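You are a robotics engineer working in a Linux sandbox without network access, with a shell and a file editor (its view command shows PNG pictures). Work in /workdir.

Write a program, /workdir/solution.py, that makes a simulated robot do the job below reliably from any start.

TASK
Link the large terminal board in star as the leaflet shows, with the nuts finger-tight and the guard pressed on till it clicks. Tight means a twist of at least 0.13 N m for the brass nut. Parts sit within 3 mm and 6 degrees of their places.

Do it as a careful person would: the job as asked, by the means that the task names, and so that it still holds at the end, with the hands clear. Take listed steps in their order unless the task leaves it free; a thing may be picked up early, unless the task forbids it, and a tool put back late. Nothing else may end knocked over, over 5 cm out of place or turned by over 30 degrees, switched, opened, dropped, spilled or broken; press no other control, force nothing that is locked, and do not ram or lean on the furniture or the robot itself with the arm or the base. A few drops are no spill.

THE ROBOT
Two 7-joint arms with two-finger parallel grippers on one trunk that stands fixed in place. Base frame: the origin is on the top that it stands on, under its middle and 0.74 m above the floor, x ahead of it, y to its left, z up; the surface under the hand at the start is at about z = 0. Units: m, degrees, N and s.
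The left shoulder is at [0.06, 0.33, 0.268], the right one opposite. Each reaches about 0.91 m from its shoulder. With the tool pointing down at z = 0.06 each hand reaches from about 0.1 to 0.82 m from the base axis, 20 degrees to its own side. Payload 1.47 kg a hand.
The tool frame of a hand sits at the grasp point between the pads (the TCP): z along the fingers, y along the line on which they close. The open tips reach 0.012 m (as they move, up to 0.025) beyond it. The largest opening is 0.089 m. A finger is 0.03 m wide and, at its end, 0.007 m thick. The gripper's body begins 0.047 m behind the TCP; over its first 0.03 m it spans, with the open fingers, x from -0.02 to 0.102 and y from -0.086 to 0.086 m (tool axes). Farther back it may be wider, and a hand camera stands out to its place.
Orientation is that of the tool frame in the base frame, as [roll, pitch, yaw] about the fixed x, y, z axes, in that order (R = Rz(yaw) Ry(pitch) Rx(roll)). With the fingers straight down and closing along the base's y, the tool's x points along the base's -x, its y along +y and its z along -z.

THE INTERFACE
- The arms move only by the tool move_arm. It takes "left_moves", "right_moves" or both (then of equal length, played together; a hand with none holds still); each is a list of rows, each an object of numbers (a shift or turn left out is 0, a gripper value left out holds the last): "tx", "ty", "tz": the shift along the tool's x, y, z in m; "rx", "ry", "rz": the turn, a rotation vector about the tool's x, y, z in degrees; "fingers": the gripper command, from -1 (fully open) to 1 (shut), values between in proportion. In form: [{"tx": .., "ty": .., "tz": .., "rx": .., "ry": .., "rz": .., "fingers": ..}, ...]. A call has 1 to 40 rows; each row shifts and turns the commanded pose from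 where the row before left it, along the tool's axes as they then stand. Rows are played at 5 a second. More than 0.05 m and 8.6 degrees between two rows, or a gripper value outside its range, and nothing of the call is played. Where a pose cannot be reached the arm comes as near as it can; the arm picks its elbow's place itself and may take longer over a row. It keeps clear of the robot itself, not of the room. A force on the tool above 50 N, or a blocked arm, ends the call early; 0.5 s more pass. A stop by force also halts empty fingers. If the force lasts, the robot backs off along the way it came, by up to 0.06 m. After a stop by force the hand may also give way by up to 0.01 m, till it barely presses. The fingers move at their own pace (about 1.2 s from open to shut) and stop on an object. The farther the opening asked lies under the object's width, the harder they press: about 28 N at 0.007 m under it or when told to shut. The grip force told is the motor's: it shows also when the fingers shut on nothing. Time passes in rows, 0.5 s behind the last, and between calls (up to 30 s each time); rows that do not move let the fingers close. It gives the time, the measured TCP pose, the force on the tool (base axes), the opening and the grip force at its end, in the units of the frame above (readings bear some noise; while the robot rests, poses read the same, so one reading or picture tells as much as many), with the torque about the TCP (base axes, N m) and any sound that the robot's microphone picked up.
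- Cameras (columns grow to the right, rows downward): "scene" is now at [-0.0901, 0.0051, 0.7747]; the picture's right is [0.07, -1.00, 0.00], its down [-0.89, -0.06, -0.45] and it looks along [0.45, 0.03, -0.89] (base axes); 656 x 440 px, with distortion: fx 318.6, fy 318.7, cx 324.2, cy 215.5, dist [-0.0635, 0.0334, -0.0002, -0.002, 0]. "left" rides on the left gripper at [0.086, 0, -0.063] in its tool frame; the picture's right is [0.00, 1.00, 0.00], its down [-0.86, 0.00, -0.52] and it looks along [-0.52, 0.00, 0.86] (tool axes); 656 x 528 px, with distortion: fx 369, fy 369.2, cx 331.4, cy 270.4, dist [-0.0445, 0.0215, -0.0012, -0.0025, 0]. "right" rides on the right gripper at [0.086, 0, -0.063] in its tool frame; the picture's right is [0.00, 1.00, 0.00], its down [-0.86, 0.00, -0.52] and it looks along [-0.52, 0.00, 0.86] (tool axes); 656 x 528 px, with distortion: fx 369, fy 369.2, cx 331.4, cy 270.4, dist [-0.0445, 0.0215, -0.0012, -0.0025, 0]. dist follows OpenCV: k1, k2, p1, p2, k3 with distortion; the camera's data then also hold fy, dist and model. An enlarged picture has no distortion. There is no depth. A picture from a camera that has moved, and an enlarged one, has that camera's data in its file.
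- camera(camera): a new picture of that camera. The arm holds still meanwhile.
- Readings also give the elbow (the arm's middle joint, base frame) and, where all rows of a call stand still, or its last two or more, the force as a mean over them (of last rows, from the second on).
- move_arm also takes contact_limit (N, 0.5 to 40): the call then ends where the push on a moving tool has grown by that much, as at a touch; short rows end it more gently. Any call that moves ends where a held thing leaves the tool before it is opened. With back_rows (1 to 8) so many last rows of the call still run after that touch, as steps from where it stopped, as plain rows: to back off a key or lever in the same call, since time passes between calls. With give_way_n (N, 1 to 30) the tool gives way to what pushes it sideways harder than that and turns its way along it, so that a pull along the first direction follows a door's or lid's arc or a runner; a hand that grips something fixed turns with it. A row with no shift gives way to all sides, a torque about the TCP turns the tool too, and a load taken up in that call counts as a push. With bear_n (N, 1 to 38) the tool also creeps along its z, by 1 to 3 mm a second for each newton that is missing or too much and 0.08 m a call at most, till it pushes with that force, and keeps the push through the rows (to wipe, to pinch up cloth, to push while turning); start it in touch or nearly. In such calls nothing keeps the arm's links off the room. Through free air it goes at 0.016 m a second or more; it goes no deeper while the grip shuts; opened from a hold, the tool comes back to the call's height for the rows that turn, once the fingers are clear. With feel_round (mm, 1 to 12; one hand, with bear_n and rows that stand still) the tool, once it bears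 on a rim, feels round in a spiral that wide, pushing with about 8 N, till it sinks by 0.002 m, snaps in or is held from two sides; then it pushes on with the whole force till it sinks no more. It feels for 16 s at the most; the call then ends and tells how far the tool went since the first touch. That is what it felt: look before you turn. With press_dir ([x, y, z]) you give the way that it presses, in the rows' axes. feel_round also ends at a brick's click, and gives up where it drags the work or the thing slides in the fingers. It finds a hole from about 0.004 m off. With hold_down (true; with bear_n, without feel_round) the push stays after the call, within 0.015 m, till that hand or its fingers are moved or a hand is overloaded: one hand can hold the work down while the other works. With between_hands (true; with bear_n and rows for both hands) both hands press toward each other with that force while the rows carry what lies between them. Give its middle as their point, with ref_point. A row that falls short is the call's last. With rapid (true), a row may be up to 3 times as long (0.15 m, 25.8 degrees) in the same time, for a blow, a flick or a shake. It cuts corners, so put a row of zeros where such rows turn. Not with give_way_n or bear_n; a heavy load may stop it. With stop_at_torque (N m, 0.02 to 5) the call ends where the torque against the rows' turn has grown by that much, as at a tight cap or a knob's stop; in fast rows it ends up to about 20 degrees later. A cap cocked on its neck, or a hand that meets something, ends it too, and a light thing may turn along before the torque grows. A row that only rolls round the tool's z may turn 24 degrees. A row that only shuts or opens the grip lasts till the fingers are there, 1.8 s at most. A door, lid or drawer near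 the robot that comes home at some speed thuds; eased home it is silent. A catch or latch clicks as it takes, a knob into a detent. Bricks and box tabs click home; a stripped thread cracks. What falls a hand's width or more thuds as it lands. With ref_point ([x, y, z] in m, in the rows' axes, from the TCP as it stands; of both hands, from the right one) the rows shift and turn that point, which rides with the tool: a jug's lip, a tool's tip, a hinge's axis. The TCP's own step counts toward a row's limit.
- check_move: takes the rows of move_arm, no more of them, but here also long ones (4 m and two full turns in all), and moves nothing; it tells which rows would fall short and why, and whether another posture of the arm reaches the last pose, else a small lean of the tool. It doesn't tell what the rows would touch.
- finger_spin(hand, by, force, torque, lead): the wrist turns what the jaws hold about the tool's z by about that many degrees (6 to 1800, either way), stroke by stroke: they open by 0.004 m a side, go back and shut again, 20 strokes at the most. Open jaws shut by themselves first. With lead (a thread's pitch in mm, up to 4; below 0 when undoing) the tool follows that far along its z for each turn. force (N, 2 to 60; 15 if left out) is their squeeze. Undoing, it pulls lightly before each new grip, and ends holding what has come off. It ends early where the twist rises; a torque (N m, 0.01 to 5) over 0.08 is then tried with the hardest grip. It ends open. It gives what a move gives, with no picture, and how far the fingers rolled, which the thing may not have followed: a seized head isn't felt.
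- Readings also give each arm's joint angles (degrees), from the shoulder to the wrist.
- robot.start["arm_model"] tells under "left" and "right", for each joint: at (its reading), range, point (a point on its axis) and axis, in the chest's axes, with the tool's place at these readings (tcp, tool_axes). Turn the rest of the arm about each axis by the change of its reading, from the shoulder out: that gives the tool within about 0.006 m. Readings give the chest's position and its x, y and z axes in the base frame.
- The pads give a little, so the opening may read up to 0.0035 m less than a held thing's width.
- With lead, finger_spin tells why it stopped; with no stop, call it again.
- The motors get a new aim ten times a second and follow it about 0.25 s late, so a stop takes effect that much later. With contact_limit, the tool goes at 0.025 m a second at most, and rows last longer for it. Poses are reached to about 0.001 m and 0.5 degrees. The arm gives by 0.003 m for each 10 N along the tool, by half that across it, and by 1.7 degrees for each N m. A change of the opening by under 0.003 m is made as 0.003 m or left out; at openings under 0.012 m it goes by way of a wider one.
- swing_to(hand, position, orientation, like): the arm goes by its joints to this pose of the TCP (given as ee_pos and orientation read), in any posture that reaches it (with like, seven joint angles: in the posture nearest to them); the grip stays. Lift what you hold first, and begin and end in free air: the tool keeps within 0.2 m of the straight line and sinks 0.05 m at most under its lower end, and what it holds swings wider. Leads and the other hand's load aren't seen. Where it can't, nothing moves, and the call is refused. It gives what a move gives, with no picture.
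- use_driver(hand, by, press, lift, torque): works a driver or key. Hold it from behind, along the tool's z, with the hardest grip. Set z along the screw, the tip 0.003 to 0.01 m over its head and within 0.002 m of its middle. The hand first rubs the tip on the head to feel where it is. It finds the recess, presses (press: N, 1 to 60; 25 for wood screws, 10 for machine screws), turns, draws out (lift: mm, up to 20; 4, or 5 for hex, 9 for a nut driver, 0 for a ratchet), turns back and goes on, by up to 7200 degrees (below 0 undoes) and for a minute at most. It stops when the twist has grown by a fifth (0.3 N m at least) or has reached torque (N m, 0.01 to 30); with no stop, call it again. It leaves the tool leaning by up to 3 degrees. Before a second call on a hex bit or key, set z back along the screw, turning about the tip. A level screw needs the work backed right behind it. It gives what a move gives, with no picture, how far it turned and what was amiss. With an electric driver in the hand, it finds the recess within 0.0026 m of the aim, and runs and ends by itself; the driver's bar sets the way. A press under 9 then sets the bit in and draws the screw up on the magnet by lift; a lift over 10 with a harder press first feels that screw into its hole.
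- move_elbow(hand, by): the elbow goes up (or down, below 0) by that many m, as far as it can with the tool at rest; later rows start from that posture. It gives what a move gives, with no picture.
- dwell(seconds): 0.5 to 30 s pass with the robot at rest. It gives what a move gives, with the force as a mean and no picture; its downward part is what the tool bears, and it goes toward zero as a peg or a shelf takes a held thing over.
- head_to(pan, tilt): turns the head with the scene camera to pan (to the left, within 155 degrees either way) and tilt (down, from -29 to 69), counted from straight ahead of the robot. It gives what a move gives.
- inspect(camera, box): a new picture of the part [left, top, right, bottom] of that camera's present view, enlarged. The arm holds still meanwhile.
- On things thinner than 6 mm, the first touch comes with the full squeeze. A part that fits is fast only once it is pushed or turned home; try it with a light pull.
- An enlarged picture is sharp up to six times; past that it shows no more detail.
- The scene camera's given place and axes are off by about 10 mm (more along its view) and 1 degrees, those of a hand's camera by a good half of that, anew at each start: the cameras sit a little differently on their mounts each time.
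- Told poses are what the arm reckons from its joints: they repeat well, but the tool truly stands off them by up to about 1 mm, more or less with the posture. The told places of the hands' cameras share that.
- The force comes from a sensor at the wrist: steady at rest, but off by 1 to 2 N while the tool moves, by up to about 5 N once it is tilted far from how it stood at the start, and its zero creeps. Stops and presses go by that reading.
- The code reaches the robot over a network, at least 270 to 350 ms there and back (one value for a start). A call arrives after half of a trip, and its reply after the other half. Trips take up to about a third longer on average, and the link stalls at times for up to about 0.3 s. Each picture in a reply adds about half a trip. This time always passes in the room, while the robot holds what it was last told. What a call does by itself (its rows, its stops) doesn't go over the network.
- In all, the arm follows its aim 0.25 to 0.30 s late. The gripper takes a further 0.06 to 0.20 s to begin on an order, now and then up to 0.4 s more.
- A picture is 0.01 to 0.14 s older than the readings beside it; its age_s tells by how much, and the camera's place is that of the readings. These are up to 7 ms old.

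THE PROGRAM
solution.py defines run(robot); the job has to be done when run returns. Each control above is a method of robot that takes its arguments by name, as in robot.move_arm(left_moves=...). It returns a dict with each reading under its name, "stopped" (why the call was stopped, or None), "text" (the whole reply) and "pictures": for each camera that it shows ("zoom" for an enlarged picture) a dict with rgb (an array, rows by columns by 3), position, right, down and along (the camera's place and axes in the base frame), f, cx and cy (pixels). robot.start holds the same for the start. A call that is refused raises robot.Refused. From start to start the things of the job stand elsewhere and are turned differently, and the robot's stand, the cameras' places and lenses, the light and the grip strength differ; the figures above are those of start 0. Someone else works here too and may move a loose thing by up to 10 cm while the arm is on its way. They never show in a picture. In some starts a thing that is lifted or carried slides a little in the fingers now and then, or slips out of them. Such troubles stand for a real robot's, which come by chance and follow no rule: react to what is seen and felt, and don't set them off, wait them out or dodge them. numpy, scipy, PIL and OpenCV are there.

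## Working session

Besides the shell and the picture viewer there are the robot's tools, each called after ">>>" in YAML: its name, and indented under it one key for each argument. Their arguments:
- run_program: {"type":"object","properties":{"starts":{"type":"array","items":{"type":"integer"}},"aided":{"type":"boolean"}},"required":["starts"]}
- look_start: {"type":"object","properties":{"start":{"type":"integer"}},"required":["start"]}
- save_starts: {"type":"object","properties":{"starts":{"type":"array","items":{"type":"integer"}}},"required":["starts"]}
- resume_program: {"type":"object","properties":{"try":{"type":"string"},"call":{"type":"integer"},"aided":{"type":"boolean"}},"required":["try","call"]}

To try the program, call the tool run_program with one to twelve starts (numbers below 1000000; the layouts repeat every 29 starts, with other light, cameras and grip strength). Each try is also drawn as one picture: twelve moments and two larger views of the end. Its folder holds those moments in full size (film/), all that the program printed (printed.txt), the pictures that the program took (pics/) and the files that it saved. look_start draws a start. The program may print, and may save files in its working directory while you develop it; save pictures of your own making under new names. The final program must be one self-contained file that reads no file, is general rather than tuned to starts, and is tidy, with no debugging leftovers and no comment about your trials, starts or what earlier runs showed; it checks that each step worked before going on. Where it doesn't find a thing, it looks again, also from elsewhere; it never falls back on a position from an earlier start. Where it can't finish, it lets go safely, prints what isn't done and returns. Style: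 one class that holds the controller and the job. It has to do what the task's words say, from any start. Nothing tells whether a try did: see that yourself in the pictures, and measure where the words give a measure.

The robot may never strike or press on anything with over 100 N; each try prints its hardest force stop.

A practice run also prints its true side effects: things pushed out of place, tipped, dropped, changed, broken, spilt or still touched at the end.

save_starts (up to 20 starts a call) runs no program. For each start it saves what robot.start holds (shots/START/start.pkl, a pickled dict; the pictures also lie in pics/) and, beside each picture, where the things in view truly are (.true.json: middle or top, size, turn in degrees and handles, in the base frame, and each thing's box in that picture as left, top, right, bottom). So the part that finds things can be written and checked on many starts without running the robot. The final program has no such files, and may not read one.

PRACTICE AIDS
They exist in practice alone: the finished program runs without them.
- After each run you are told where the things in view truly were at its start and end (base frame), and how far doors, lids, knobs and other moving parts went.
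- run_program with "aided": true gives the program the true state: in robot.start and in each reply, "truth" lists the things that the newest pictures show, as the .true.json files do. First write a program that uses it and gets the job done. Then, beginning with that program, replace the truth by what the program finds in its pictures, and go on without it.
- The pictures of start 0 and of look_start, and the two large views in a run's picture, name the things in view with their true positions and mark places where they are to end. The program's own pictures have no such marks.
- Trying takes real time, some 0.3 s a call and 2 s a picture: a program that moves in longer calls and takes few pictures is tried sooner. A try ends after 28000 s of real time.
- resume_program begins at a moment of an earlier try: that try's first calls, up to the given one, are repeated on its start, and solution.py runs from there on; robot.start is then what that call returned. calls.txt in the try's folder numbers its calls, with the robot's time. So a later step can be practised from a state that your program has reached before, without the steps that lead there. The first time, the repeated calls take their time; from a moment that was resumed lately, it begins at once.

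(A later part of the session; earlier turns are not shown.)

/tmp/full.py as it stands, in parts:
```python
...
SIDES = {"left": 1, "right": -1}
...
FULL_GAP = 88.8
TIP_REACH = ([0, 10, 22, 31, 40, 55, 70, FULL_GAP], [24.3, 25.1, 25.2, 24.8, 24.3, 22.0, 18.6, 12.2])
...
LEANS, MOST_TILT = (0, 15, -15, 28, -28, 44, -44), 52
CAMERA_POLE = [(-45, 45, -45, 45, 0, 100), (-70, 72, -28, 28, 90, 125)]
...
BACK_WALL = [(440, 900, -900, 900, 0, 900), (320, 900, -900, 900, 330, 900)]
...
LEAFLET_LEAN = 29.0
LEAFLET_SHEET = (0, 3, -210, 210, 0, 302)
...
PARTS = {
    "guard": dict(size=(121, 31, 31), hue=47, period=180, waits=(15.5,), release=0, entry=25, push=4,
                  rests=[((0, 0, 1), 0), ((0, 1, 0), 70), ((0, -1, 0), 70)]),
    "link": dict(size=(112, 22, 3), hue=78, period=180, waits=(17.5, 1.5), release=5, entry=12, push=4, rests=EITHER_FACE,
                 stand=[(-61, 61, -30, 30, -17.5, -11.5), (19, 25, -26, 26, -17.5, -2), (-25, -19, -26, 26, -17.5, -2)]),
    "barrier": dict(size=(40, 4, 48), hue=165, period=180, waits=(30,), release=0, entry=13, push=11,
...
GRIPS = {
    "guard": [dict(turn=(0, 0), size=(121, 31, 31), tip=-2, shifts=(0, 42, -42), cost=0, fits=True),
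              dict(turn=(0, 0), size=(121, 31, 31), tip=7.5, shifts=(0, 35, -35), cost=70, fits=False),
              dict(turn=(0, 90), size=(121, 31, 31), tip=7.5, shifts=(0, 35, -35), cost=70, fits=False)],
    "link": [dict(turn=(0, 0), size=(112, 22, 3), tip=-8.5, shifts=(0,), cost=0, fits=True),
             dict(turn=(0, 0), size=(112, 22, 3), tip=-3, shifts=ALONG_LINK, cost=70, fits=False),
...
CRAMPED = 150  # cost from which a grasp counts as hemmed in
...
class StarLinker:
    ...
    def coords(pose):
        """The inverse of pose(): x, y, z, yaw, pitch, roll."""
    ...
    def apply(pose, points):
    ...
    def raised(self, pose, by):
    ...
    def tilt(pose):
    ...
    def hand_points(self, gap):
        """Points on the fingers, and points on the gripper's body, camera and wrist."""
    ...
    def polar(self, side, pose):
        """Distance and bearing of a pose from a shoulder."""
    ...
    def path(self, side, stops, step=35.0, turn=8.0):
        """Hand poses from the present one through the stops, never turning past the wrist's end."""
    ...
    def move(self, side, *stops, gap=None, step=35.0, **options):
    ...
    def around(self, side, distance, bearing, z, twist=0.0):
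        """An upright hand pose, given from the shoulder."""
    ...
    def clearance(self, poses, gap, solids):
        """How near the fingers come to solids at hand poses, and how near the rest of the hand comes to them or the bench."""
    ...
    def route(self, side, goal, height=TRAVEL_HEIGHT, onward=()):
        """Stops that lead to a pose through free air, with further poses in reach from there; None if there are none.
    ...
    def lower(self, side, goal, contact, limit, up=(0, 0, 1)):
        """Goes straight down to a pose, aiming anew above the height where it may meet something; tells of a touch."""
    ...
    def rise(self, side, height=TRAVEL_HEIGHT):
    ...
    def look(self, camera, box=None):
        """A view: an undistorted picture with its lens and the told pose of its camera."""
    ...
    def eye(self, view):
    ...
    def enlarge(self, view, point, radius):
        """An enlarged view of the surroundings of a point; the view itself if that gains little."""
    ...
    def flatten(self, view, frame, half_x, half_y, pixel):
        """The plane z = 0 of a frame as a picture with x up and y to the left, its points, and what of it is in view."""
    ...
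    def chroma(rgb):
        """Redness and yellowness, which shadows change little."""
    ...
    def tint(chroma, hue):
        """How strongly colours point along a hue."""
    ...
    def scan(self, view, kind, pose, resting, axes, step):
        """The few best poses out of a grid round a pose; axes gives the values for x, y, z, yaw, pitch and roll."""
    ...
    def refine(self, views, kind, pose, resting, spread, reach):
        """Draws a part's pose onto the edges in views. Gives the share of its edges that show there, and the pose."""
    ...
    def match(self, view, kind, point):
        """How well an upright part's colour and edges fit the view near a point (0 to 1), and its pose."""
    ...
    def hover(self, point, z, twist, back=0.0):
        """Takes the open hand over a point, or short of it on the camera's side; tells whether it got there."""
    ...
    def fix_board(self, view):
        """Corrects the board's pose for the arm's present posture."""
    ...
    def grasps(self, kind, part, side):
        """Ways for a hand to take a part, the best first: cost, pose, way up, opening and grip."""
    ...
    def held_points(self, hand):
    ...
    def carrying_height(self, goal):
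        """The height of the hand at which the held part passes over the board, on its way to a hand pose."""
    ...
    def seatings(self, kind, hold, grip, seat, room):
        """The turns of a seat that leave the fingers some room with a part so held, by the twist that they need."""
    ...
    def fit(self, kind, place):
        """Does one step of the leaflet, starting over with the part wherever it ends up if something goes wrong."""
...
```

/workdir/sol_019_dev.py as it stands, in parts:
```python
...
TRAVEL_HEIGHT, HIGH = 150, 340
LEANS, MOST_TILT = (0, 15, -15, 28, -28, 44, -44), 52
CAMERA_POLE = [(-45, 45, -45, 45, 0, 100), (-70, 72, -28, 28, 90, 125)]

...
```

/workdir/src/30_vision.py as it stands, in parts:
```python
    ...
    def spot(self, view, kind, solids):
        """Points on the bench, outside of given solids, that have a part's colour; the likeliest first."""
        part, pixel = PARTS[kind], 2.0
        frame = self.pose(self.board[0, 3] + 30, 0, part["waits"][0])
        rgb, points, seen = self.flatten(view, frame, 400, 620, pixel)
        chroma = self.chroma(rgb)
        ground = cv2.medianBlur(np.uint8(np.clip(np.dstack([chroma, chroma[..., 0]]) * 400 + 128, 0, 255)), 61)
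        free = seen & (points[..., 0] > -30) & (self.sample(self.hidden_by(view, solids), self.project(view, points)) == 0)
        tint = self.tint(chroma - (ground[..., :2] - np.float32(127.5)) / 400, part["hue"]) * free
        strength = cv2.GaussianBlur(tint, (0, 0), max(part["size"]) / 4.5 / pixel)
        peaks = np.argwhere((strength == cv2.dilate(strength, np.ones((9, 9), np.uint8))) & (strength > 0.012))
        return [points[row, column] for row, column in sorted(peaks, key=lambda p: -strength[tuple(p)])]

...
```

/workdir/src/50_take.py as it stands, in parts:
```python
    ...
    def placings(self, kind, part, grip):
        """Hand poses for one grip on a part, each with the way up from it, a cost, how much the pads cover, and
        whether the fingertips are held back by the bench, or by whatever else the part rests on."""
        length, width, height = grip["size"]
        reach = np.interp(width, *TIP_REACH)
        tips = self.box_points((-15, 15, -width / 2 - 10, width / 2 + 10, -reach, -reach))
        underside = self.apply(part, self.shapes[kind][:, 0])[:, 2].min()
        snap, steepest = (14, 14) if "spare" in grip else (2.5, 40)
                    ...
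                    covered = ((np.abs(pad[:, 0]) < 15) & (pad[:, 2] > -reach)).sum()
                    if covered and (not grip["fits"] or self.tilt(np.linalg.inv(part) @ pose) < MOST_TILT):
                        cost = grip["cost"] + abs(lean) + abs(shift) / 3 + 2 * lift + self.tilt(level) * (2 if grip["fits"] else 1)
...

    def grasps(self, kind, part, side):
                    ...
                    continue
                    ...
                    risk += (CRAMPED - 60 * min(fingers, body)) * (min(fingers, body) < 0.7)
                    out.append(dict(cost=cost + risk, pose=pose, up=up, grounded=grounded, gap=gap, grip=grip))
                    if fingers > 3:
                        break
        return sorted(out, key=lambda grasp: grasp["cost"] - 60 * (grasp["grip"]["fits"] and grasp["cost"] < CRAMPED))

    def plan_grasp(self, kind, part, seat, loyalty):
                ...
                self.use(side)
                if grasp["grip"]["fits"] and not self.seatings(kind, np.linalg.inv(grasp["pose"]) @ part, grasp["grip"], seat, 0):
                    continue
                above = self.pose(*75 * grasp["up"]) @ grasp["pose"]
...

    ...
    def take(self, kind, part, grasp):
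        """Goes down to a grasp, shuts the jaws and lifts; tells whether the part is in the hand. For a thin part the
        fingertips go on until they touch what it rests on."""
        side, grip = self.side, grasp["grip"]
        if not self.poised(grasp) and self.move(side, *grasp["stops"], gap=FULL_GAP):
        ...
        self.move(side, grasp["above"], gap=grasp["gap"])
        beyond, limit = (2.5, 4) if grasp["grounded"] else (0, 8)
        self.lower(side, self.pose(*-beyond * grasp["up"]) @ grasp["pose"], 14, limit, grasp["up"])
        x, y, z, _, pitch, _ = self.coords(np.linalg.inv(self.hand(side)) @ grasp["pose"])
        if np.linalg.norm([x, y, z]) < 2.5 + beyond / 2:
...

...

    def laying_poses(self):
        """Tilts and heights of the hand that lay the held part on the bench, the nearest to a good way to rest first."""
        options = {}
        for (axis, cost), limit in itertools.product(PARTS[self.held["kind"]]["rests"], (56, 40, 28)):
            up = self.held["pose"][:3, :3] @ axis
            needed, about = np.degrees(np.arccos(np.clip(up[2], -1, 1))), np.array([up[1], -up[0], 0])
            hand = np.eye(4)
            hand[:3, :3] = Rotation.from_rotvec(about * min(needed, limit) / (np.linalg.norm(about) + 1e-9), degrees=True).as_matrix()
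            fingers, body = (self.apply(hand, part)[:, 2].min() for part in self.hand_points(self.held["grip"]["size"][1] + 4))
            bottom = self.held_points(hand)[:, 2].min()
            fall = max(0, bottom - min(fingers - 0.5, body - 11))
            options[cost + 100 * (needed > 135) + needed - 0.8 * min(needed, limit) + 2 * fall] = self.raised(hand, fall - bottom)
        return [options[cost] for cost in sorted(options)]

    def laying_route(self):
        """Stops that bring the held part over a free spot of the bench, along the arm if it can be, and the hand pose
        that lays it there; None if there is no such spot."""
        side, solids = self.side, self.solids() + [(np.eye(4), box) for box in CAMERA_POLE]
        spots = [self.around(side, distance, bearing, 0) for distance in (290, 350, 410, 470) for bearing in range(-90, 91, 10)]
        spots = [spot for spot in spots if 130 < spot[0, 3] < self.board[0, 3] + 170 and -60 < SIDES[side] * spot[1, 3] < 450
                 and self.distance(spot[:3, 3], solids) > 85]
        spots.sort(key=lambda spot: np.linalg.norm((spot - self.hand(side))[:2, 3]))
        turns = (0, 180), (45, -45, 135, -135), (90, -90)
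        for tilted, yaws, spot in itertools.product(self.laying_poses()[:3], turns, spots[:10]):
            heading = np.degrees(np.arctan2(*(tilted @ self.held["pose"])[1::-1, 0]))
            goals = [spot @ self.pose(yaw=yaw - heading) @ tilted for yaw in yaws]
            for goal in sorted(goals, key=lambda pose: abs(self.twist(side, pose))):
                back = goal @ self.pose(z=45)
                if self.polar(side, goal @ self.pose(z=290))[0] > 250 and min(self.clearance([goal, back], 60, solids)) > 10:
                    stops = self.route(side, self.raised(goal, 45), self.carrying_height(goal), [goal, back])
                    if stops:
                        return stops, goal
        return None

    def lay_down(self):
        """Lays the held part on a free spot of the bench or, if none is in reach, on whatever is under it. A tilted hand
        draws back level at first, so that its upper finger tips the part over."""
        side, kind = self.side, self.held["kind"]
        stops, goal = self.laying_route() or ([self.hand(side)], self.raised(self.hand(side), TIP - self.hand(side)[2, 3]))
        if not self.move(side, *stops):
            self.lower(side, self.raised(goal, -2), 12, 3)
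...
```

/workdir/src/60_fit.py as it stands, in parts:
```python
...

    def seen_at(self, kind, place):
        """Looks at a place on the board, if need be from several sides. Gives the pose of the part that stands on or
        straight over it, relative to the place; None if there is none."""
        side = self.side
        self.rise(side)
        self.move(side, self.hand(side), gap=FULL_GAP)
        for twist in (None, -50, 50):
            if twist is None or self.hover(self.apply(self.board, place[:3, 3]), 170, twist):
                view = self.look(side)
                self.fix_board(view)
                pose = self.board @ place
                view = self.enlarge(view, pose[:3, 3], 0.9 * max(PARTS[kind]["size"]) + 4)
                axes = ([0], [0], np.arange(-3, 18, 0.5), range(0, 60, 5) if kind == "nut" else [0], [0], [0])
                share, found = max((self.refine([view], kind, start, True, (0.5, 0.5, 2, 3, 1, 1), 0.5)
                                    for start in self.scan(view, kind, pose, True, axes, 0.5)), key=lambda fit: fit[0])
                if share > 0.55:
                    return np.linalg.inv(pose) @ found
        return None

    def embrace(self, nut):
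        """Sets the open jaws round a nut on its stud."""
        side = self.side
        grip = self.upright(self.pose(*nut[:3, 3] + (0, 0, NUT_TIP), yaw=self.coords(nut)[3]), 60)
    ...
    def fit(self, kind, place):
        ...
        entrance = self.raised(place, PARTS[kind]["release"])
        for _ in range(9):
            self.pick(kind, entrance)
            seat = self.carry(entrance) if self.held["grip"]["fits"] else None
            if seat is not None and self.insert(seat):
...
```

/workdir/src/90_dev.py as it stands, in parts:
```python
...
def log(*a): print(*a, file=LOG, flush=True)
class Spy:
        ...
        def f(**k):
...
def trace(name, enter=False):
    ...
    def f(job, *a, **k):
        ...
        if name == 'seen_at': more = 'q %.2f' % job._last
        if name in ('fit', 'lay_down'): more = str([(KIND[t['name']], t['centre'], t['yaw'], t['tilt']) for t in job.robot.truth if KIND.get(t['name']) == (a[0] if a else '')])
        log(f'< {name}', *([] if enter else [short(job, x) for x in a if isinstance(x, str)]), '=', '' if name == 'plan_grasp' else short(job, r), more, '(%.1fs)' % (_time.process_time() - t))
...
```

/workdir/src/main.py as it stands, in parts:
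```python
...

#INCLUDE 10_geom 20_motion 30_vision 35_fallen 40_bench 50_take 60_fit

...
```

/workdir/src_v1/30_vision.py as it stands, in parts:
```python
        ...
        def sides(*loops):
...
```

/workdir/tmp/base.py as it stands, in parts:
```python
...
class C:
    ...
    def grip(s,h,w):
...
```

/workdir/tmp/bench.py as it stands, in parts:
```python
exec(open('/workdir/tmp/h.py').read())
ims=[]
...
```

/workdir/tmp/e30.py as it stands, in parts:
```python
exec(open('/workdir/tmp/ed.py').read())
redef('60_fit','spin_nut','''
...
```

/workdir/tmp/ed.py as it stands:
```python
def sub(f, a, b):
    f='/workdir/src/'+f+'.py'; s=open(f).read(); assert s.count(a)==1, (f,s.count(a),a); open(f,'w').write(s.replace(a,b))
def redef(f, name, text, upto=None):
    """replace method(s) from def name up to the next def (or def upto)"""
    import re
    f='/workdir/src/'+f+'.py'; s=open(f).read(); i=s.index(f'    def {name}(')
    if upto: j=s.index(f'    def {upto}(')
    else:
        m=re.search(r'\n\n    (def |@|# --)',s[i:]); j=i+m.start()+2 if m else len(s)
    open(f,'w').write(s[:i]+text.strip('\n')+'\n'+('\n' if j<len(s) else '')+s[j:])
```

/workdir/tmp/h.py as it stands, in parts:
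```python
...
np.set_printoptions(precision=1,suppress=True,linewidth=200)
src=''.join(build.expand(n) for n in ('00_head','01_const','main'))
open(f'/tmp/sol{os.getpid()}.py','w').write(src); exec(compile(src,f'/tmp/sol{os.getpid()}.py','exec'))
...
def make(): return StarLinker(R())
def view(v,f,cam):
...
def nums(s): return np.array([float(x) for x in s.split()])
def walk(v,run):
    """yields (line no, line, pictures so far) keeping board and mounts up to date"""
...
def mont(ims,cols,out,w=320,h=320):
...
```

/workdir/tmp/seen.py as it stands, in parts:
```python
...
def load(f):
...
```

```bash
cd /workdir; cp -r src src_v2; cat > tmp/e1.py <<'E'
exec(open('/workdir/tmp/ed.py').read())
sub('01_const','LEANS, MOST_TILT = (0, 15, -15, 28, -28, 44, -44), 52\n',
 'LEANS = (0, 15, -15, 28, -28, 44, -44)\nFITTING_TILT, RIGHTING_TILT = 35, 52  # of a part in the hand: up to which it is fitted, or stood upright first\n')
sub('50_take','@ pose) < MOST_TILT)','@ pose) < RIGHTING_TILT)')
sub('50_take','''                    out.append(dict(cost=cost + risk, pose=pose, up=up, grounded=grounded, gap=gap, grip=grip))
''','''                    rank = cost + risk - 60 * (grip["fits"] and cost + risk < CRAMPED)
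                    out.append(dict(cost=cost + risk, rank=rank, pose=pose, up=up, grounded=grounded, gap=gap, grip=grip))
''')
sub('50_take','''        return sorted(out, key=lambda grasp: grasp["cost"] - 60 * (grasp["grip"]["fits"] and grasp["cost"] < CRAMPED))
''','''        return sorted(out, key=lambda grasp: grasp["rank"])

    def fitting(self, grip, hold):
        """Whether a part so held can be fitted without being laid down and taken anew."""
        return grip["fits"] and self.tilt(hold) < FITTING_TILT
''')
sub('50_take','''                if grasp["grip"]["fits"] and not self.seatings(kind, np.linalg.inv(grasp["pose"]) @ part, grasp["grip"], seat, 0):
''','''                hold = np.linalg.inv(grasp["pose"]) @ part
                if self.fitting(grasp["grip"], hold) and not self.seatings(kind, hold, grasp["grip"], seat, 0):
''')
sub('50_take','''        fingertips go on until they touch what it rests on."""
''','''        fingertips go on until they touch what it rests on, and back by as much as they gain in shutting."""
''')
sub('50_take','''        beyond, limit = (2.5, 4) if grasp["grounded"] else (0, 8)
        self.lower(side, self.pose(*-beyond * grasp["up"]) @ grasp["pose"], 14, limit, grasp["up"])
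''','''        gain = np.interp(grip["size"][1], *TIP_REACH) - np.interp(grasp["gap"], *TIP_REACH)
        gain, beyond, limit = (gain * (gain > 1), 2.5, 4) if grasp["grounded"] else (0, 0, 8)
        self.lower(side, self.pose(*-(beyond + gain) * grasp["up"]) @ grasp["pose"], 14, limit, grasp["up"])
        if gain:
            self.move(side, self.pose(*gain * grasp["up"]) @ self.hand(side))
''')
redef('50_take','laying_poses','''
    def laying_poses(self):
        """Tilts and heights of the hand that lay the held part on the bench, each with the pose in which the part should
        come to rest; the nearest to a good way to rest first."""
        kind, hold, options = self.held["kind"], self.held["pose"], {}
        for (axis, cost), limit in itertools.product(PARTS[kind]["rests"], (56, 40, 28)):
            up = hold[:3, :3] @ axis
            needed, about = np.degrees(np.arccos(np.clip(up[2], -1, 1))), np.array([up[1], -up[0], 0])
            hand, righted = np.eye(4), np.eye(4)
            for pose, angle in ((hand, min(needed, limit)), (righted, needed)):
                pose[:3, :3] = Rotation.from_rotvec(about * angle / (np.linalg.norm(about) + 1e-9), degrees=True).as_matrix()
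            fingers, body = (self.apply(hand, part)[:, 2].min() for part in self.hand_points(self.held["grip"]["size"][1] + 4))
            bottom = self.held_points(hand)[:, 2].min()
            fall = max(0, bottom - min(fingers - 0.5, body - 11))
            options[cost + 100 * (needed > 135) + needed - 0.8 * min(needed, limit) + 2 * fall] = (
                self.raised(hand, fall - bottom), self.raised(righted @ hold, -self.held_points(righted)[:, 2].min()))
        return [options[cost] for cost in sorted(options)]

    def free_spots(self, solids):
        """Spots of the bench that have room for the held part, the most open and the easiest to reach first."""
        side, spots = self.side, {}
        for distance, bearing in itertools.product((290, 350, 410, 470), range(-96, 97, 12)):
            spot = self.around(side, distance, bearing, 0)
            (x, y), room = (spot - self.board)[:2, 3], self.distance(spot[:3, 3], solids)
            if (spot[0, 3] > 130 and x < 190 and SIDES[side] * spot[1, 3] > -60 and abs(y) < 510
                    and room > 25 + max(PARTS[self.held["kind"]]["size"]) / 2):
                way = np.linalg.norm((spot - self.hand(side))[:2, 3])
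                spots[abs(distance - 400) / 3 + way / 10 - min(room, 150)] = spot
        return [spots[cost] for cost in sorted(spots)]

    def layings(self):
        """Hand poses that lay the held part on a free spot, each with the grasp that would take it again from there.
        Those with the best such grasp come first, with a little chance in it, so that a failed way is not repeated."""
        side, solids = self.side, self.solids() + [(np.eye(4), box) for box in CAMERA_POLE]
        spots = self.free_spots(solids)
        for (tilted, rest), first in itertools.product(self.laying_poses()[:3], (0, 4, 8)):
            options = {}
            for spot, yaw in itertools.product(spots[first:first + 4], range(0, 360, 45)):
                place = spot @ self.pose(yaw=yaw - np.degrees(np.arctan2(rest[1, 0], rest[0, 0])))
                goal = place @ tilted
                twist, wrist = self.twist(side, goal), self.polar(side, goal @ self.pose(z=290))[0]
                if abs(twist) < 150 and wrist > 250 and min(self.clearance([goal, goal @ self.pose(z=45)], 60, solids)) > 10:
                    for grasp in self.grasps(self.held["kind"], place @ rest, side)[:1]:
                        options[grasp["rank"] + abs(twist) / 15 + self.random.uniform(0, 10)] = goal, grasp
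            yield from (options[cost] for cost in sorted(options))

    def laying_route(self):
        """Stops that bring the held part over a free spot of the bench, and the hand pose that lays it there; None if
        there is no such spot."""
        for goal, grasp in self.layings():
            stops = self.route(self.side, self.raised(goal, 45), self.carrying_height(goal), [goal, goal @ self.pose(z=45)])
            if stops and self.route(self.side, self.pose(*75 * grasp["up"]) @ grasp["pose"], onward=[grasp["pose"]]):
                return stops, goal
        return None
''',upto='lay_down')
sub('60_fit','if self.held["grip"]["fits"] else None','if self.fitting(self.held["grip"], self.held["pose"]) else None')
sub('60_fit','for _ in range(9):','for _ in range(16):')
E
python3 tmp/e1.py; cat > tmp/lay.py <<'E'
exec(open('/workdir/tmp/h.py').read())
def job(bx,by,side,hand):
    j=make(); j.board=j.pose(bx,by); j.side=side
    j.stands=[('link',j.pose(bx-20,by+210,17.5))]+[('barrier',j.pose(bx-65,by-y,30)) for y in (202,258)]
    j.furniture=[(j.pose(bx),box) for box in BACK_WALL]+[(j.pose(bx+220,by-30,0,-10,LEAFLET_LEAN),LEAFLET_SHEET)]
    j.hand=lambda s: hand
    return j
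for bx,by in ((210,50),(260,-50),(360,-150),(360,50)):
  for side,kind,part in (('right','barrier',(bx+20,by-260,2,30,0,90)),('right','barrier',(bx+20,by-300,2,200,0,90)),('right','guard',(bx+80,by-300,15.5,10,0,90)),('right','guard',(bx+80,by-300,15.5,10,0,180)),('left','link',(bx+80,by+300,11,10,0,90))):
    j=job(bx,by,side,None); part=j.pose(*part); j.hand=lambda s: j.around(side,400,0,150)
    if kind!='guard': j.loose=[('guard',j.pose(bx+90,by-380,15.5,10))]
    for g in [j.grasps(kind,part,side)[0]]+([[g for g in j.grasps(kind,part,side) if not g['grip']['fits']][0]] if kind=='barrier' else []):
        j.hand=lambda s: j.raised(g['pose'],22); j.held=dict(kind=kind,pose=np.linalg.inv(g['pose'])@part,grip=g['grip'])
        t=time.time(); goal,nx=next(j.layings())
        print(bx,by,kind,'grip',GRIPS[kind].index(g['grip']),'%.0f'%g['cost'],'-> hand',j.coords(goal),'part',j.coords(goal@j.held['pose'])[2:],'next',GRIPS[kind].index(nx['grip']),'%.0f'%nx['cost'],j.coords(nx['pose'])[3:],'%.1fs'%(time.time()-t))
E
python3 tmp/lay.py
```

```text
Traceback (most recent call last):
  File "/workdir/tmp/e1.py", line 2, in <module>
    sub('01_const','LEANS, MOST_TILT = (0, 15, -15, 28, -28, 44, -44), 52\n',
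    ~~~^^^^^^^^^^^^^^^^^^^^^^^^^^^^^^^^^^^^^^^^^^^^^^^^^^^^^^^^^^^^^^^^^^^^^^
  File "<string>", line 2, in sub
AssertionError: ('/workdir/src/01_const.py', 0, 'LEANS, MOST_TILT = (0, 15, -15, 28, -28, 44, -44), 52\n')
Traceback (most recent call last):
  File "/workdir/tmp/lay.py", line 14, in <module>
    t=time.time(); goal,nx=next(j.layings())
                                ^^^^^^^^^
AttributeError: 'StarLinker' object has no attribute 'layings'. Did you mean: 'placings'?
```

```bash
cd /workdir; grep -n "MOST_TILT" src/*.py; python3 - <<'E'
s=open('/workdir/tmp/e1.py').read()
s=s.replace("'LEANS, MOST_TILT = (0, 15, -15, 28, -28, 44, -44), 52\\n'","[l for l in open('/workdir/src/01_const.py') if 'MOST_TILT' in l][0] if 0 else 'X'")
open('/tmp/x.py','w').write(s)
E
head -20 src/01_const.py | cut -c1-120; tail -12 src/00_head.py
```

```text
src/00_head.py:24:LEANS, MOST_TILT = (0, 15, -15, 28, -28, 44, -44), 52
src/50_take.py:28:                    if covered and (not grip["fits"] or self.tilt(np.linalg.inv(part) @ pose) < MOST_TILT):

# The board: where its studs and slots are, what is solid, and the marks that the cameras fix it by.
STUD_ROW, STUD_PITCH, SLOT_X, BLOCK_TOP = 22.5, 45.0, -25.0, 36.3
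BOARD_SOLIDS = [(-94, 94, -125, 125, 0, 10),  # plate
                (-79, 79, -98, 98, 0, 16), (-53, 53, -70, 70, 0, BLOCK_TOP),  # floor of the box, block
                *[(x - 2, x + 2, -98, 98, 0, 38) for x in (77.5, -77.5)],  # walls
                *[(-79, 79, y - 2, y + 2, 0, 38) for y in (96, -96)],
                *[(x - 8, x + 8, y - 8, y + 8, 0, 38) for x in (72, -72) for y in (90, -90)],  # corner posts
                *[(-97, -79, y - 12, y + 12, 0, 36) for y in (41, -41)],  # glands
                *[(-12, 12, y - 15, y + 15, 0, 52) for y in (109, -109)],  # clamps
                *[(x - 7, x + 7, y - 7, y + 7, 0, 17) for x in (82, -82) for y in (112, -112)],  # bolts
                *[(-47, -3, y - 5, y + 5, 0, 49) for y in (STUD_PITCH / 2, -STUD_PITCH / 2)],  # slots
                *[(x - half, x + half, y - half, y + half, 0, top) for y in (-STUD_PITCH, 0, STUD_PITCH)  # studs on the
                  for x, half, top in ((STUD_ROW, 9, 44), (STUD_ROW, 5, 61), (-STUD_ROW, 9, 52), (-STUD_ROW, 5, 61))]]
BACK_WALL = [(440, 900, -900, 900, 0, 900), (320, 900, -900, 900, 330, 900)]
LABELS = {"W2": (46.1, 45), "U2": (46.1, 0), "V2": (46.1, -45), "U1": (-47, 45), "V1": (-47, 0), "W1": (-47, -45)}
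LETTER_WIDTH = {"W": 9.44, "U": 7.22, "V": 6.67}
STROKES = {"W": [[(-4, -3.3), (-2.05, 3), (0, -3.1), (2.05, 3), (4, -3.3)]],
           "U": [[(-2.3, -3.2), (-2.3, 1), (-1.6, 2.5), (0, 2.9), (1.6, 2.5), (2.3, 1), (2.3, -3.2)]],
           "V": [[(-2.5, -3.3), (0, 3), (2.5, -3.3)]],
TOOL_TO_HAND = np.diag([-1.0, 1.0, -1.0, 1.0])
FULL_GAP = 88.8
TIP_REACH = ([0, 10, 22, 31, 40, 55, 70, FULL_GAP], [24.3, 25.1, 25.2, 24.8, 24.3, 22.0, 18.6, 12.2])
TIP = 25.0
TRAVEL_HEIGHT, HIGH = 150, 340
LEANS, MOST_TILT = (0, 15, -15, 28, -28, 44, -44), 52
CAMERA_POLE = [(-45, 45, -45, 45, 0, 100), (-70, 72, -28, 28, 90, 125)]

# An arm comes and goes tucked in. Postures at the side: the hand's distance from the shoulder, and the joint angles.
SIDEWAYS = 76
TUCKED = (280, [-SIDEWAYS, -38, 0, 128, 0, 90, 0])
PARKED = (410, [80, 10, -155, 110, 3, 85, -5])
```

```bash
cd /workdir; sed -i "s/sub('01_const','LEANS/sub('00_head','LEANS/" tmp/e1.py; python3 tmp/e1.py && python3 tmp/lay.py
```

```text
210 50 barrier grip 1 85 -> hand [ 324.9 -448.    28.5 -114.    44.     0. ] part [  2. -24.   0.  90.] next 1 82 [-114.   44.    0.] 2.2s
210 50 barrier grip 4 96 -> hand [ 294.6 -159.5   24.  -144.     0.     0. ] part [ 2. 36. -0. 90.] next 1 86 [-54.  44.  -0.] 4.3s
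210 50 barrier grip 1 86 -> hand [ 343.2 -124.3   28.5  171.    44.     0. ] part [  2. -99.   0.  90.] next 1 82 [171.  44.   0.] 2.1s
210 50 barrier grip 4 120 -> hand [ 324.9 -448.    24.   156.     0.     0. ] part [  2. 156.   0.  90.] next 1 85 [66. 44. -0.] 4.2s
210 50 guard grip 2 71 -> hand [ 343.7 -390.3   39.7  168.    -0.    56. ] part [ 21.5 -12.    0.   34. ] next 0 1 [168.   0.   0.] 1.3s
210 50 guard grip 1 71 -> hand [ 343.7 -390.3   39.7  168.     0.   -56. ] part [  21.5  -12.     0.  -124. ] next 2 70 [168.   0.   0.] 0.7sTraceback (most recent call last):
  File "/workdir/tmp/lay.py", line 14, in <module>
    t=time.time(); goal,nx=next(j.layings())
                           ~~~~^^^^^^^^^^^^^
  File "/tmp/sol11746.py", line 1235, in layings
    for grasp in self.grasps(self.held["kind"], place @ rest, side)[:1]:
                 ~~~~~~~~~~~^^^^^^^^^^^^^^^^^^^^^^^^^^^^^^^^^^^^^^^
  File "/tmp/sol11746.py", line 1026, in grasps
    fingers, body = self.clearance([pose, self.pose(*35 * up) @ pose, self.pose(*70 * up) @ pose], gap, solids)
                    ~~~~~~~~~~~~~~^^^^^^^^^^^^^^^^^^^^^^^^^^^^^^^^^^^^^^^^^^^^^^^^^^^^^^^^^^^^^^^^^^^^^^^^^^^^^
  File "/tmp/sol11746.py", line 289, in clearance
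    return self.distance(fingers, solids).min(), min(self.distance(body, solids).min(), body[:, 2].min())
           ~~~~~~~~~~~~~^^^^^^^^^^^^^^^^^
  File "/tmp/sol11746.py", line 172, in distance
    return np.min([self.box_distance(points, *solid) for solid in solids], axis=0)
           ~~~~~~^^^^^^^^^^^^^^^^^^^^^^^^^^^^^^^^^^^^^^^^^^^^^^^^^^^^^^^^^^^^^^^^^
    return _wrapreduction(a, np.minimum, 'min', axis, None, out,
                          keepdims=keepdims, initial=initial, where=where)
    return ufunc.reduce(obj, axis, dtype, out, **passkwargs)
           ~~~~~~~~~~~~^^^^^^^^^^^^^^^^^^^^^^^^^^^^^^^^^^^^^
ValueError: zero-size array to reduction operation minimum which has no identity
```

```bash
cd /workdir; cat > tmp/e2.py <<'E'
exec(open('/workdir/tmp/ed.py').read())
sub('00_head','28, -28, 44, -44)','28, -28, 41, -41, 52, -52)')
sub('00_head','= 35, 52  #','= 35, 42  #')
sub('10_geom','for solid in solids], axis=0)','for solid in solids], axis=0, initial=np.inf)')
E
python3 tmp/e2.py && python3 tmp/lay.py
```

```text
210 50 barrier grip 1 114 -> hand [ 324.9 -448.    38.   156.   -38.     0. ] part [  24.3 -114.    -0.     0. ] next 0 4 [-114.    0.    0.] 4.4s
210 50 barrier grip 4 96 -> hand [ 294.6 -159.5   24.  -144.     0.     0. ] part [ 2. 36. -0. 90.] next 1 94 [-54.  52.   0.] 3.8s
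210 50 barrier grip 1 95 -> hand [ 324.9 -448.    43.7  156.   -38.     0. ] part [  24. -114.    0.    0.] next 0 4 [66.  0.  0.] 4.4s
210 50 barrier grip 4 120 -> hand [ 324.9 -448.    24.   111.     0.     0. ] part [  2. 111.   0.  90.] next 1 97 [21. 52.  0.] 3.8s
210 50 guard grip 2 71 -> hand [ 343.7 -390.3   39.7  168.    -0.    56. ] part [ 21.5 -12.    0.   34. ] next 0 1 [168.   0.   0.] 1.2s
210 50 guard grip 1 71 -> hand [ 343.7 -390.3   39.7  168.     0.   -56. ] part [  21.5  -12.     0.  -124. ] next 2 70 [168.   0.   0.] 0.7s
210 50 link grip 2 70 -> hand [ 343.2  535.7   27.8 -144.     0.   -56. ] part [ 11.6  36.    0.  146. ] next 1 75 [-144.    0.    0.] 0.9s
260 -50 barrier grip 1 116 -> hand [ 343.2 -535.7   38.   144.   -38.     0. ] part [  24.3 -126.     0.     0. ] next 0 5 [-126.    0.    0.] 3.6s
260 -50 barrier grip 4 92 -> hand [ 343.2 -535.7   24.   144.     0.     0. ] part [  2. -36.   0.  90.] next 1 93 [-126.   52.    0.] 3.5s
260 -50 barrier grip 1 93 -> hand [ 343.2 -535.7   43.7  144.   -38.     0. ] part [  24. -126.    0.    0.] next 0 4 [54.  0.  0.] 3.8s
260 -50 barrier grip 4 92 -> hand [ 343.2 -535.7   24.    99.     0.     0. ] part [ 2. 99.  0. 90.] next 1 98 [ 9. 52.  0.] 2.8s
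260 -50 guard grip 2 71 -> hand [ 324.9 -448.    39.7  156.    -0.    56. ] part [ 21.5 -24.    0.   34. ] next 0 1 [156.   0.   0.] 1.8s
260 -50 guard grip 1 71 -> hand [ 434.6 -496.8   39.7  156.     0.   -56. ] part [  21.5  -24.     0.  -124. ] next 2 71 [156.   0.   0.] 1.1s
260 -50 link grip 2 72 -> hand [ 402.4  402.8   27.8 -168.     0.   -56. ] part [ 11.6  12.    0.  146. ] next 1 76 [-168.    0.    0.] 1.1s
360 -150 barrier grip 1 117 -> hand [ 235.  -633.1   38.   120.   -38.     0. ] part [  24.3 -150.    -0.     0. ] next 0 5 [-150.    0.    0.] 5.8s
360 -150 barrier grip 4 94 -> hand [ 235.  -633.1   24.    75.     0.     0. ] part [   2. -105.    0.   90.] next 1 88 [165.  52.   0.] 2.7s
360 -150 barrier grip 1 91 -> hand [ 235.  -633.1   43.7  165.   -38.     0. ] part [  24. -105.    0.    0.] next 0 2 [75.  0.  0.] 5.7s
360 -150 barrier grip 4 93 -> hand [ 235.  -633.1   24.   165.     0.     0. ] part [  2. 165.  -0.  90.] next 1 92 [75. 52.  0.] 2.1s
360 -150 guard grip 2 72 -> hand [ 391.7 -571.    39.7  144.    -0.    56. ] part [ 21.5 -36.    0.   34. ] next 0 1 [144.   0.   0.] 3.1s
360 -150 guard grip 1 72 -> hand [ 391.7 -571.    39.7  144.     0.   -56. ] part [  21.5  -36.     0.  -124. ] next 2 71 [144.   0.   0.] 1.6s
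360 -150 link grip 2 73 -> hand [461.  244.8  27.8 168.    0.  -56. ] part [ 11.6 -12.    0.  146. ] next 1 76 [168.   0.   0.] 1.4s
360 50 barrier grip 1 115 -> hand [ 324.9 -448.    38.   156.   -38.     0. ] part [  24.3 -114.    -0.     0. ] next 0 4 [-114.    0.    0.] 4.7s
360 50 barrier grip 4 91 -> hand [ 168.2    2.9   24.  -153.     0.     0. ] part [ 2. 27.  0. 90.] next 1 90 [-63.  52.   0.] 4.4s
360 50 barrier grip 1 94 -> hand [ 324.9 -448.    43.7   66.   -38.     0. ] part [ 24. 156.   0.   0.] next 0 3 [156.   0.   0.] 4.7s
360 50 barrier grip 4 90 -> hand [ 461.  -244.8   24.  -168.     0.     0. ] part [   2. -168.    0.   90.] next 1 94 [102.  52.   0.] 3.7s
360 50 guard grip 2 70 -> hand [ 470.  -330.    39.7 -135.    -0.    56. ] part [21.5 45.   0.  34. ] next 0 4 [-135.    0.    0.] 2.3s
360 50 guard grip 1 70 -> hand [ 402.4 -402.8   39.7  168.     0.   -56. ] part [  21.5  -12.     0.  -124. ] next 2 70 [168.   0.   0.] 1.3s
360 50 link grip 2 71 -> hand [ 434.6  496.8   27.8 -156.     0.   -56. ] part [ 11.6  24.    0.  146. ] next 1 75 [-156.    0.    0.] 1.7s
```

```bash
cd /workdir; cat > tmp/sa.py <<'E'
exec(open('/workdir/tmp/h.py').read())
import itertools
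out=[]
for run in sorted(glob.glob('/workdir/runs/02[0-9]*')+glob.glob('/workdir/runs/030*')):
    if not os.path.exists(run+'/log.txt'): continue
    v=make(); place=None
    for n,l,got in walk(v,run):
        m=re.match(r'> fit barrier \[(.*?)\]',l)
        if m: place=v.pose(*nums(m[1]))
        if l.startswith('< seen_at barrier'):
            vw=view(v,got[-1][0],got[-1][1]); pose=v.board@place; kind='barrier'
            def best(axes): return max((v.refine([vw],kind,s,True,(0.5,0.5,2,3,1,1),0.5) for s in v.scan(vw,kind,pose,True,axes,0.5)),key=lambda f:f[0])
            a=best(([0],[0],np.arange(-3,18,.5),[0],[0],[0]))
            ys=np.r_[np.arange(-14,-4,.5),np.arange(4.5,14.1,.5)]
            b=best((np.arange(-9,10,1),ys,[0],range(-9,10,3),[0],[0]))
            ra,rb=(v.coords(np.linalg.inv(pose)@x[1]) for x in (a,b))
            if a[0]<.66 or b[0]>a[0]-.25: print(os.path.basename(run),n,'%.2f'%a[0],ra[:3],'| %.2f'%b[0],rb[:4],flush=True)
            out.append((a[0],b[0],ra[2]))
out=np.array(out); ok=out[:,0]>.55; print(len(out),ok.sum(),np.percentile(out[ok,1],[50,90,99]).tolist(),np.percentile(out[ok,2],[0,1,5,50,95,100]))
E
python3 tmp/sa.py
```

```text
020_start157 710 0.83 [ 0.4 -0.5 -0. ] | 0.58 [ 1.   5.5 -0.8 -5.1]
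020_start159 436 0.31 [-0.1  0.9 14.4] | 0.49 [ -6.2 -14.3   0.1  -0.4]
020_start161 723 0.61 [ 0.5 -0.1  0.7] | 0.41 [ 2.6  4.2  0.5 -0.2]
020_start162 483 0.61 [ 0.4 -0.2  1. ] | 0.59 [ 2.9 -4.3  0.2 -0.3]
020_start162 526 0.66 [0.7 0.  1.6] | 0.54 [ 2.9  4.1 -0.5 -1.6]
020_start164 767 0.34 [-0.   0.6 -3.8] | 0.56 [-8.2 12.7 -0.8 -1. ]
020_start165 667 0.71 [ 0.9 -0.3  1.2] | 0.48 [ 0.5  4.7 -1.2 -2. ]
021_start167 318 0.57 [ 0.7 -0.4  1.1] | 0.48 [-2.   5.5 -0.5 -4.7]
021_start167 438 0.58 [ 0.8 -0.2  0.5] | 0.37 [ 0.6  4.1 -0.5  0.1]
021_start168 623 0.67 [ 1.  -0.1  1.3] | 0.53 [ 3.9  4.   0.2 -0.7]
021_start169 533 0.86 [ 0.2 -0.1  0.5] | 0.65 [ 4.2 -4.6  0.8  0.4]
025_start172 95 0.00 [-0.  0. 16.] | 0.00 [  9. -10.   0.   6.]
026_start206 306 0.70 [ 0.8 -0.1  1.2] | 0.51 [ 1.  10.8  0.2  5.1]
026_start213 274 0.88 [ 0.5 -0.2 -0.1] | 0.69 [ 2.2 -4.5  0.6  0.2]
026_start213 317 0.88 [ 0.3 -0.3  0.1] | 0.69 [ 5.  -4.7  0.3  0.3]
026_start215 271 0.65 [ 0.8 -0.3  1. ] | 0.56 [ 0.4  4.5 -1.6 -1.8]
026_start219 269 0.71 [ 0.9 -0.3  1.2] | 0.62 [ 0.1 -4.4  0.9 -0.3]
026_start219 312 0.64 [ 1.2 -0.4  1. ] | 0.50 [ 2.8 -5.2 -0.7  0.5]
026_start223 266 0.74 [ 0.9 -0.2  1.6] | 0.56 [ 0.  -4.3 -0.5 -0.1]
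026_start223 309 0.75 [ 1.1 -0.1  3.4] | 0.53 [ 1.9 -4.2 -0.2 -0.1]
026_start224 305 0.75 [ 1.3 -0.1  1.8] | 0.55 [ 3.  -4.2  0.4 -0.2]
027_start214 273 0.66 [ 0.9 -0.   1.6] | 0.50 [ 4.   5.   0.1 -2.5]
027_start220 333 0.68 [ 1.  -0.2  1.1] | 0.50 [ 1.5  4.9 -0.5 -2.7]
027_start227 265 0.70 [ 1.1 -0.2  1.2] | 0.58 [ 2.7 -4.3 -0.8  0.1]
027_start229 266 0.80 [ 0.4 -0.1  0.8] | 0.65 [ 0.9 -4.1  0.2 -0.2]
027_start229 308 0.79 [ 0.5 -0.1  0.4] | 0.62 [ 4.9 -4.6  0.6 -0.2]
029_start232 326 0.79 [ 0.1 -0.3  0.4] | 0.56 [ 2.5  4.1 -1.2 -0.1]
029_start233 281 0.83 [-0.  -0.1 -0.1] | 0.59 [ 0.1  4.  -0.2  0.7]
029_start233 323 0.83 [ 0.3 -0.1  0.2] | 0.58 [ 3.2  6.  -0.4 -5.2]
029_start235 495 0.38 [ 0.1  0.1 -3.4] | 0.53 [ -4.2 -14.4  -0.7   0.4]
029_start239 281 0.74 [0.9 0.  0.9] | 0.62 [ 0.7 -4.2 -0.  -0.6]
030_start245 310 0.34 [-0.5 -0.5  5.1] | 0.55 [-8.7 14.2  1.3  0.5]
030_start248 206 0.82 [ 0.2 -0.4 -0.1] | 0.60 [ 2.9 -4.5  0.3 -0.1]
030_start248 511 0.65 [-0.1 -0.3 -3.2] | 0.79 [-2.4  5.3  0.1  1.6]
030_start249 440 0.64 [ 0.9 -0.2  1. ] | 0.43 [ 2.1 -4.1 -0.5  2.9]
030_start251 290 0.36 [-0.2 -0.  -1.6] | 0.57 [-8.1 14.7  1.3  2.3]
030_start253 298 0.66 [ 0.6 -0.1  1. ] | 0.43 [ 2.3  4.1  0.9 -1.4]
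116 110 [0.50645045902587, 0.5988454007157727, 0.6895605137127626] [-3.2 -0.8 -0.1  0.7  1.7  3.4]
```

```bash
cd /workdir; cat > tmp/e3.py <<'E'
exec(open('/workdir/tmp/ed.py').read())
redef('60_fit','seen_at','''
    def seen_at(self, kind, place):
        """Looks at a place on the board, if need be from several sides. Gives the pose of the part that stands on or
        straight over it, relative to the place; None if there is none. A barrier may as well stand beside its slot."""
        side, grids = self.side, [([0], [0], np.arange(-3, 18, 0.5), range(0, 60, 5) if kind == "nut" else [0], [0], [0])]
        if kind == "barrier":
            grids.append((range(-9, 10), np.r_[-14:-4:0.5, 4.5:14.5:0.5], [0], range(-9, 10, 3), [0], [0]))
        self.rise(side)
        self.move(side, self.hand(side), gap=FULL_GAP)
        for twist in (None, -50, 50):
            if twist is None or self.hover(self.apply(self.board, place[:3, 3]), 170, twist):
                view = self.look(side)
                self.fix_board(view)
                pose = self.board @ place
                view = self.enlarge(view, pose[:3, 3], 0.9 * max(PARTS[kind]["size"]) + 4)
                share, found = max((self.refine([view], kind, start, True, (0.5, 0.5, 2, 3, 1, 1), 0.5) for axes in grids
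                                    for start in self.scan(view, kind, pose, True, axes, 0.5)), key=lambda fit: fit[0])
                found = np.linalg.inv(pose) @ found
                if share > 0.55 and abs(found[1, 3]) < 3 and found[2, 3] > -2.6:
                    return found
        return None
''')
sub('30_vision','''self.pose(self.board[0, 3] + 30, 0, part["waits"][0])
        rgb, points, seen = self.flatten(view, frame, 400, 620, pixel)''','''self.pose(self.board[0, 3] + 30, self.board[1, 3], part["waits"][0])
        rgb, points, seen = self.flatten(view, frame, 400, 630, pixel)''')
E
python3 tmp/e3.py; grep -h "< seen_at \(nut\|link\|guard\) = \[" runs/02[6-9]*/log.txt | python3 -c "
import sys,re,numpy as np
D={}
for l in sys.stdin:
    m=re.match(r'< seen_at (\w+) = \[(.*?)\]',l); D.setdefault(m[1],[]).append([float(x) for x in m[2].split()])
for k,a in D.items(): a=np.array(a); print(k,len(a),a[:,:3].min(0),a[:,:3].max(0))
"; grep -n "check: no" runs/030_start250/log.txt | wc -l; diff <(sed -n '/def guess_poses/,/def agreement/p' src/35_fallen.py) <(sed -n '/def guess_poses/,/def agreement/p' src_v1/35_fallen.py)
```

```text
link 34 [-1.4 -0.8  1. ] [0.5 0.5 3.9]
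nut 103 [-0.9 -0.6 -1.3] [0.7 0.7 7.1]
guard 32 [-0.4 -0.2  1.1] [0.7 0.4 4.6]
0
1,44d0
<     def guess_poses(self, views, kind, point, solids):
<         """Likely poses of a part that lies anyhow near a point: random guesses, improved by ever smaller random steps."""
<         random, size = self.random, max(PARTS[kind]["size"])
<         wires = random.permutation(self.shapes[kind])[:160]
<         tints = [self.tint(self.chroma(view["rgb"]) - np.median(self.chroma(view["rgb"]), axis=(0, 1)), PARTS[kind]["hue"]) / 0.16
<                  for view in views]
<         places = np.c_[point[:2] + random.uniform(-100, 100, (32000, 2)), random.uniform(2, 68, 32000)]
<         votes = np.sort([self.sample(cv2.GaussianBlur(tint, (0, 0), 4), self.project(view, places[None]))[0]
<                          for view, tint in zip(views, tints)], axis=0)[1:].prod(axis=0) + 1e-12
<         votes *= self.distance(places, solids) > 0
<         places = random.choice(places, 600, p=votes / votes.sum())
<         others = [pose[:3, 3] for other, pose in self.parts() if other == kind]
< 
<         def colour(turns, places):
<             inside = 0.7 * wires[:50, 0] @ turns.transpose(0, 2, 1) + places[:, None]
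<             return sum(self.sample(tint, self.project(view, inside)).mean(axis=1) for view, tint in zip(views, tints))
< 
<         def merit(turns, places, layers):
<             total = 0.5 * colour(turns, places) - 2.0 * sum(np.linalg.norm(places - other, axis=1) < 13 for other in others)
<             pairs = np.einsum("nij,pkj->npki", turns, wires[:, :2], optimize=True) + places[:, None, None]
<             for view, (features, width) in zip(views, layers):
<                 shown = self.showing(wires, np.einsum("nji,nj->ni", turns, self.eye(view)[:3, 3] - places))
<                 pixels, normals = self.edge_pixels(view, pairs)
<                 contrast = self.contrast(features, pixels, normals * width)
<                 total += (shown * contrast / (contrast + 0.4)).sum(axis=1) / shown.sum(axis=1)
<             return total - 0.2 * np.maximum(0, -pairs[..., 2].min(axis=(1, 2)) - 1)
< 
<         turns = np.array([Rotation.from_quat(random.normal(size=(len(places), 4))).as_matrix() for _ in range(60)])
<         turns = turns[np.argmax([colour(choice, places) for choice in turns], axis=0), np.arange(len(places))]
<         for blur in (1.2 + size / 40, 1.4, 0.7):
<             widths = [blur * self.scale(view, point) for view in views]
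<             layers = [(cv2.GaussianBlur(self.features(view["rgb"]), (0, 0), 0.6 * width), width) for view, width in zip(views, widths)]
<             score = merit(turns, places, layers)
<             for step in np.geomspace(2.5 * blur, 0.5 * blur, 40):
<                 spin = random.normal(size=places.shape) * step / np.hypot(*np.array(PARTS[kind]["size"])[[[1, 0, 0], [2, 2, 1]]]) * 2
<                 trial = turns @ Rotation.from_rotvec(spin).as_matrix(), places + random.normal(size=places.shape) * step * 0.6
<                 new = merit(*trial, layers)
<                 turns[new > score], places[new > score] = trial[0][new > score], trial[1][new > score]
<                 score = np.maximum(score, new)
<             best = np.argsort(-score)[:len(score) // 4]
<             turns, places = turns[best], places[best]
<         return [np.r_[np.c_[turn, place], [(0, 0, 0, 1)]] for turn, place in zip(turns, places)]
< 
<     def agreement(self, views, kind, pose):sed: can't read src_v1/35_fallen.py: No such file or directory
```

```bash
cd /workdir; cat > tmp/g1.py <<'E'
exec(open('/workdir/tmp/h.py').read())
S=pickle.load(open('/workdir/tmp/S.pkl','rb')); v=make(); ims=[]
for s in S:
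    if s['name'] in ('030_start250:77','030_start245:89'):
        v.board=s['board']; v.mount_error=s['mount']; views=[view(v,f,c) for f,c,_ in s['pics']]
        print(s['name'],s['point'],s['true'],v.coords(s['pose']) if 'pose' in s else None)
        for vw in views: ims.append(vw['rgb'])
        for vw in views:
            t=v.tint(v.chroma(vw['rgb'])-np.median(v.chroma(vw['rgb']),axis=(0,1)),78)/0.16
            ims.append(np.dstack([t*255]*3))
mont(ims,4,'/workdir/tmp/o.png',400,322)
E
python3 tmp/g1.py
```

```text
030_start245:89 [234.2  43.3 121.7] [216. 106.  47.] [216.7 106.3  46.6  84.2  -1.4  53.6]
030_start250:77 [376.4 -69.8 108.6] [356. -23.  55.] None
```

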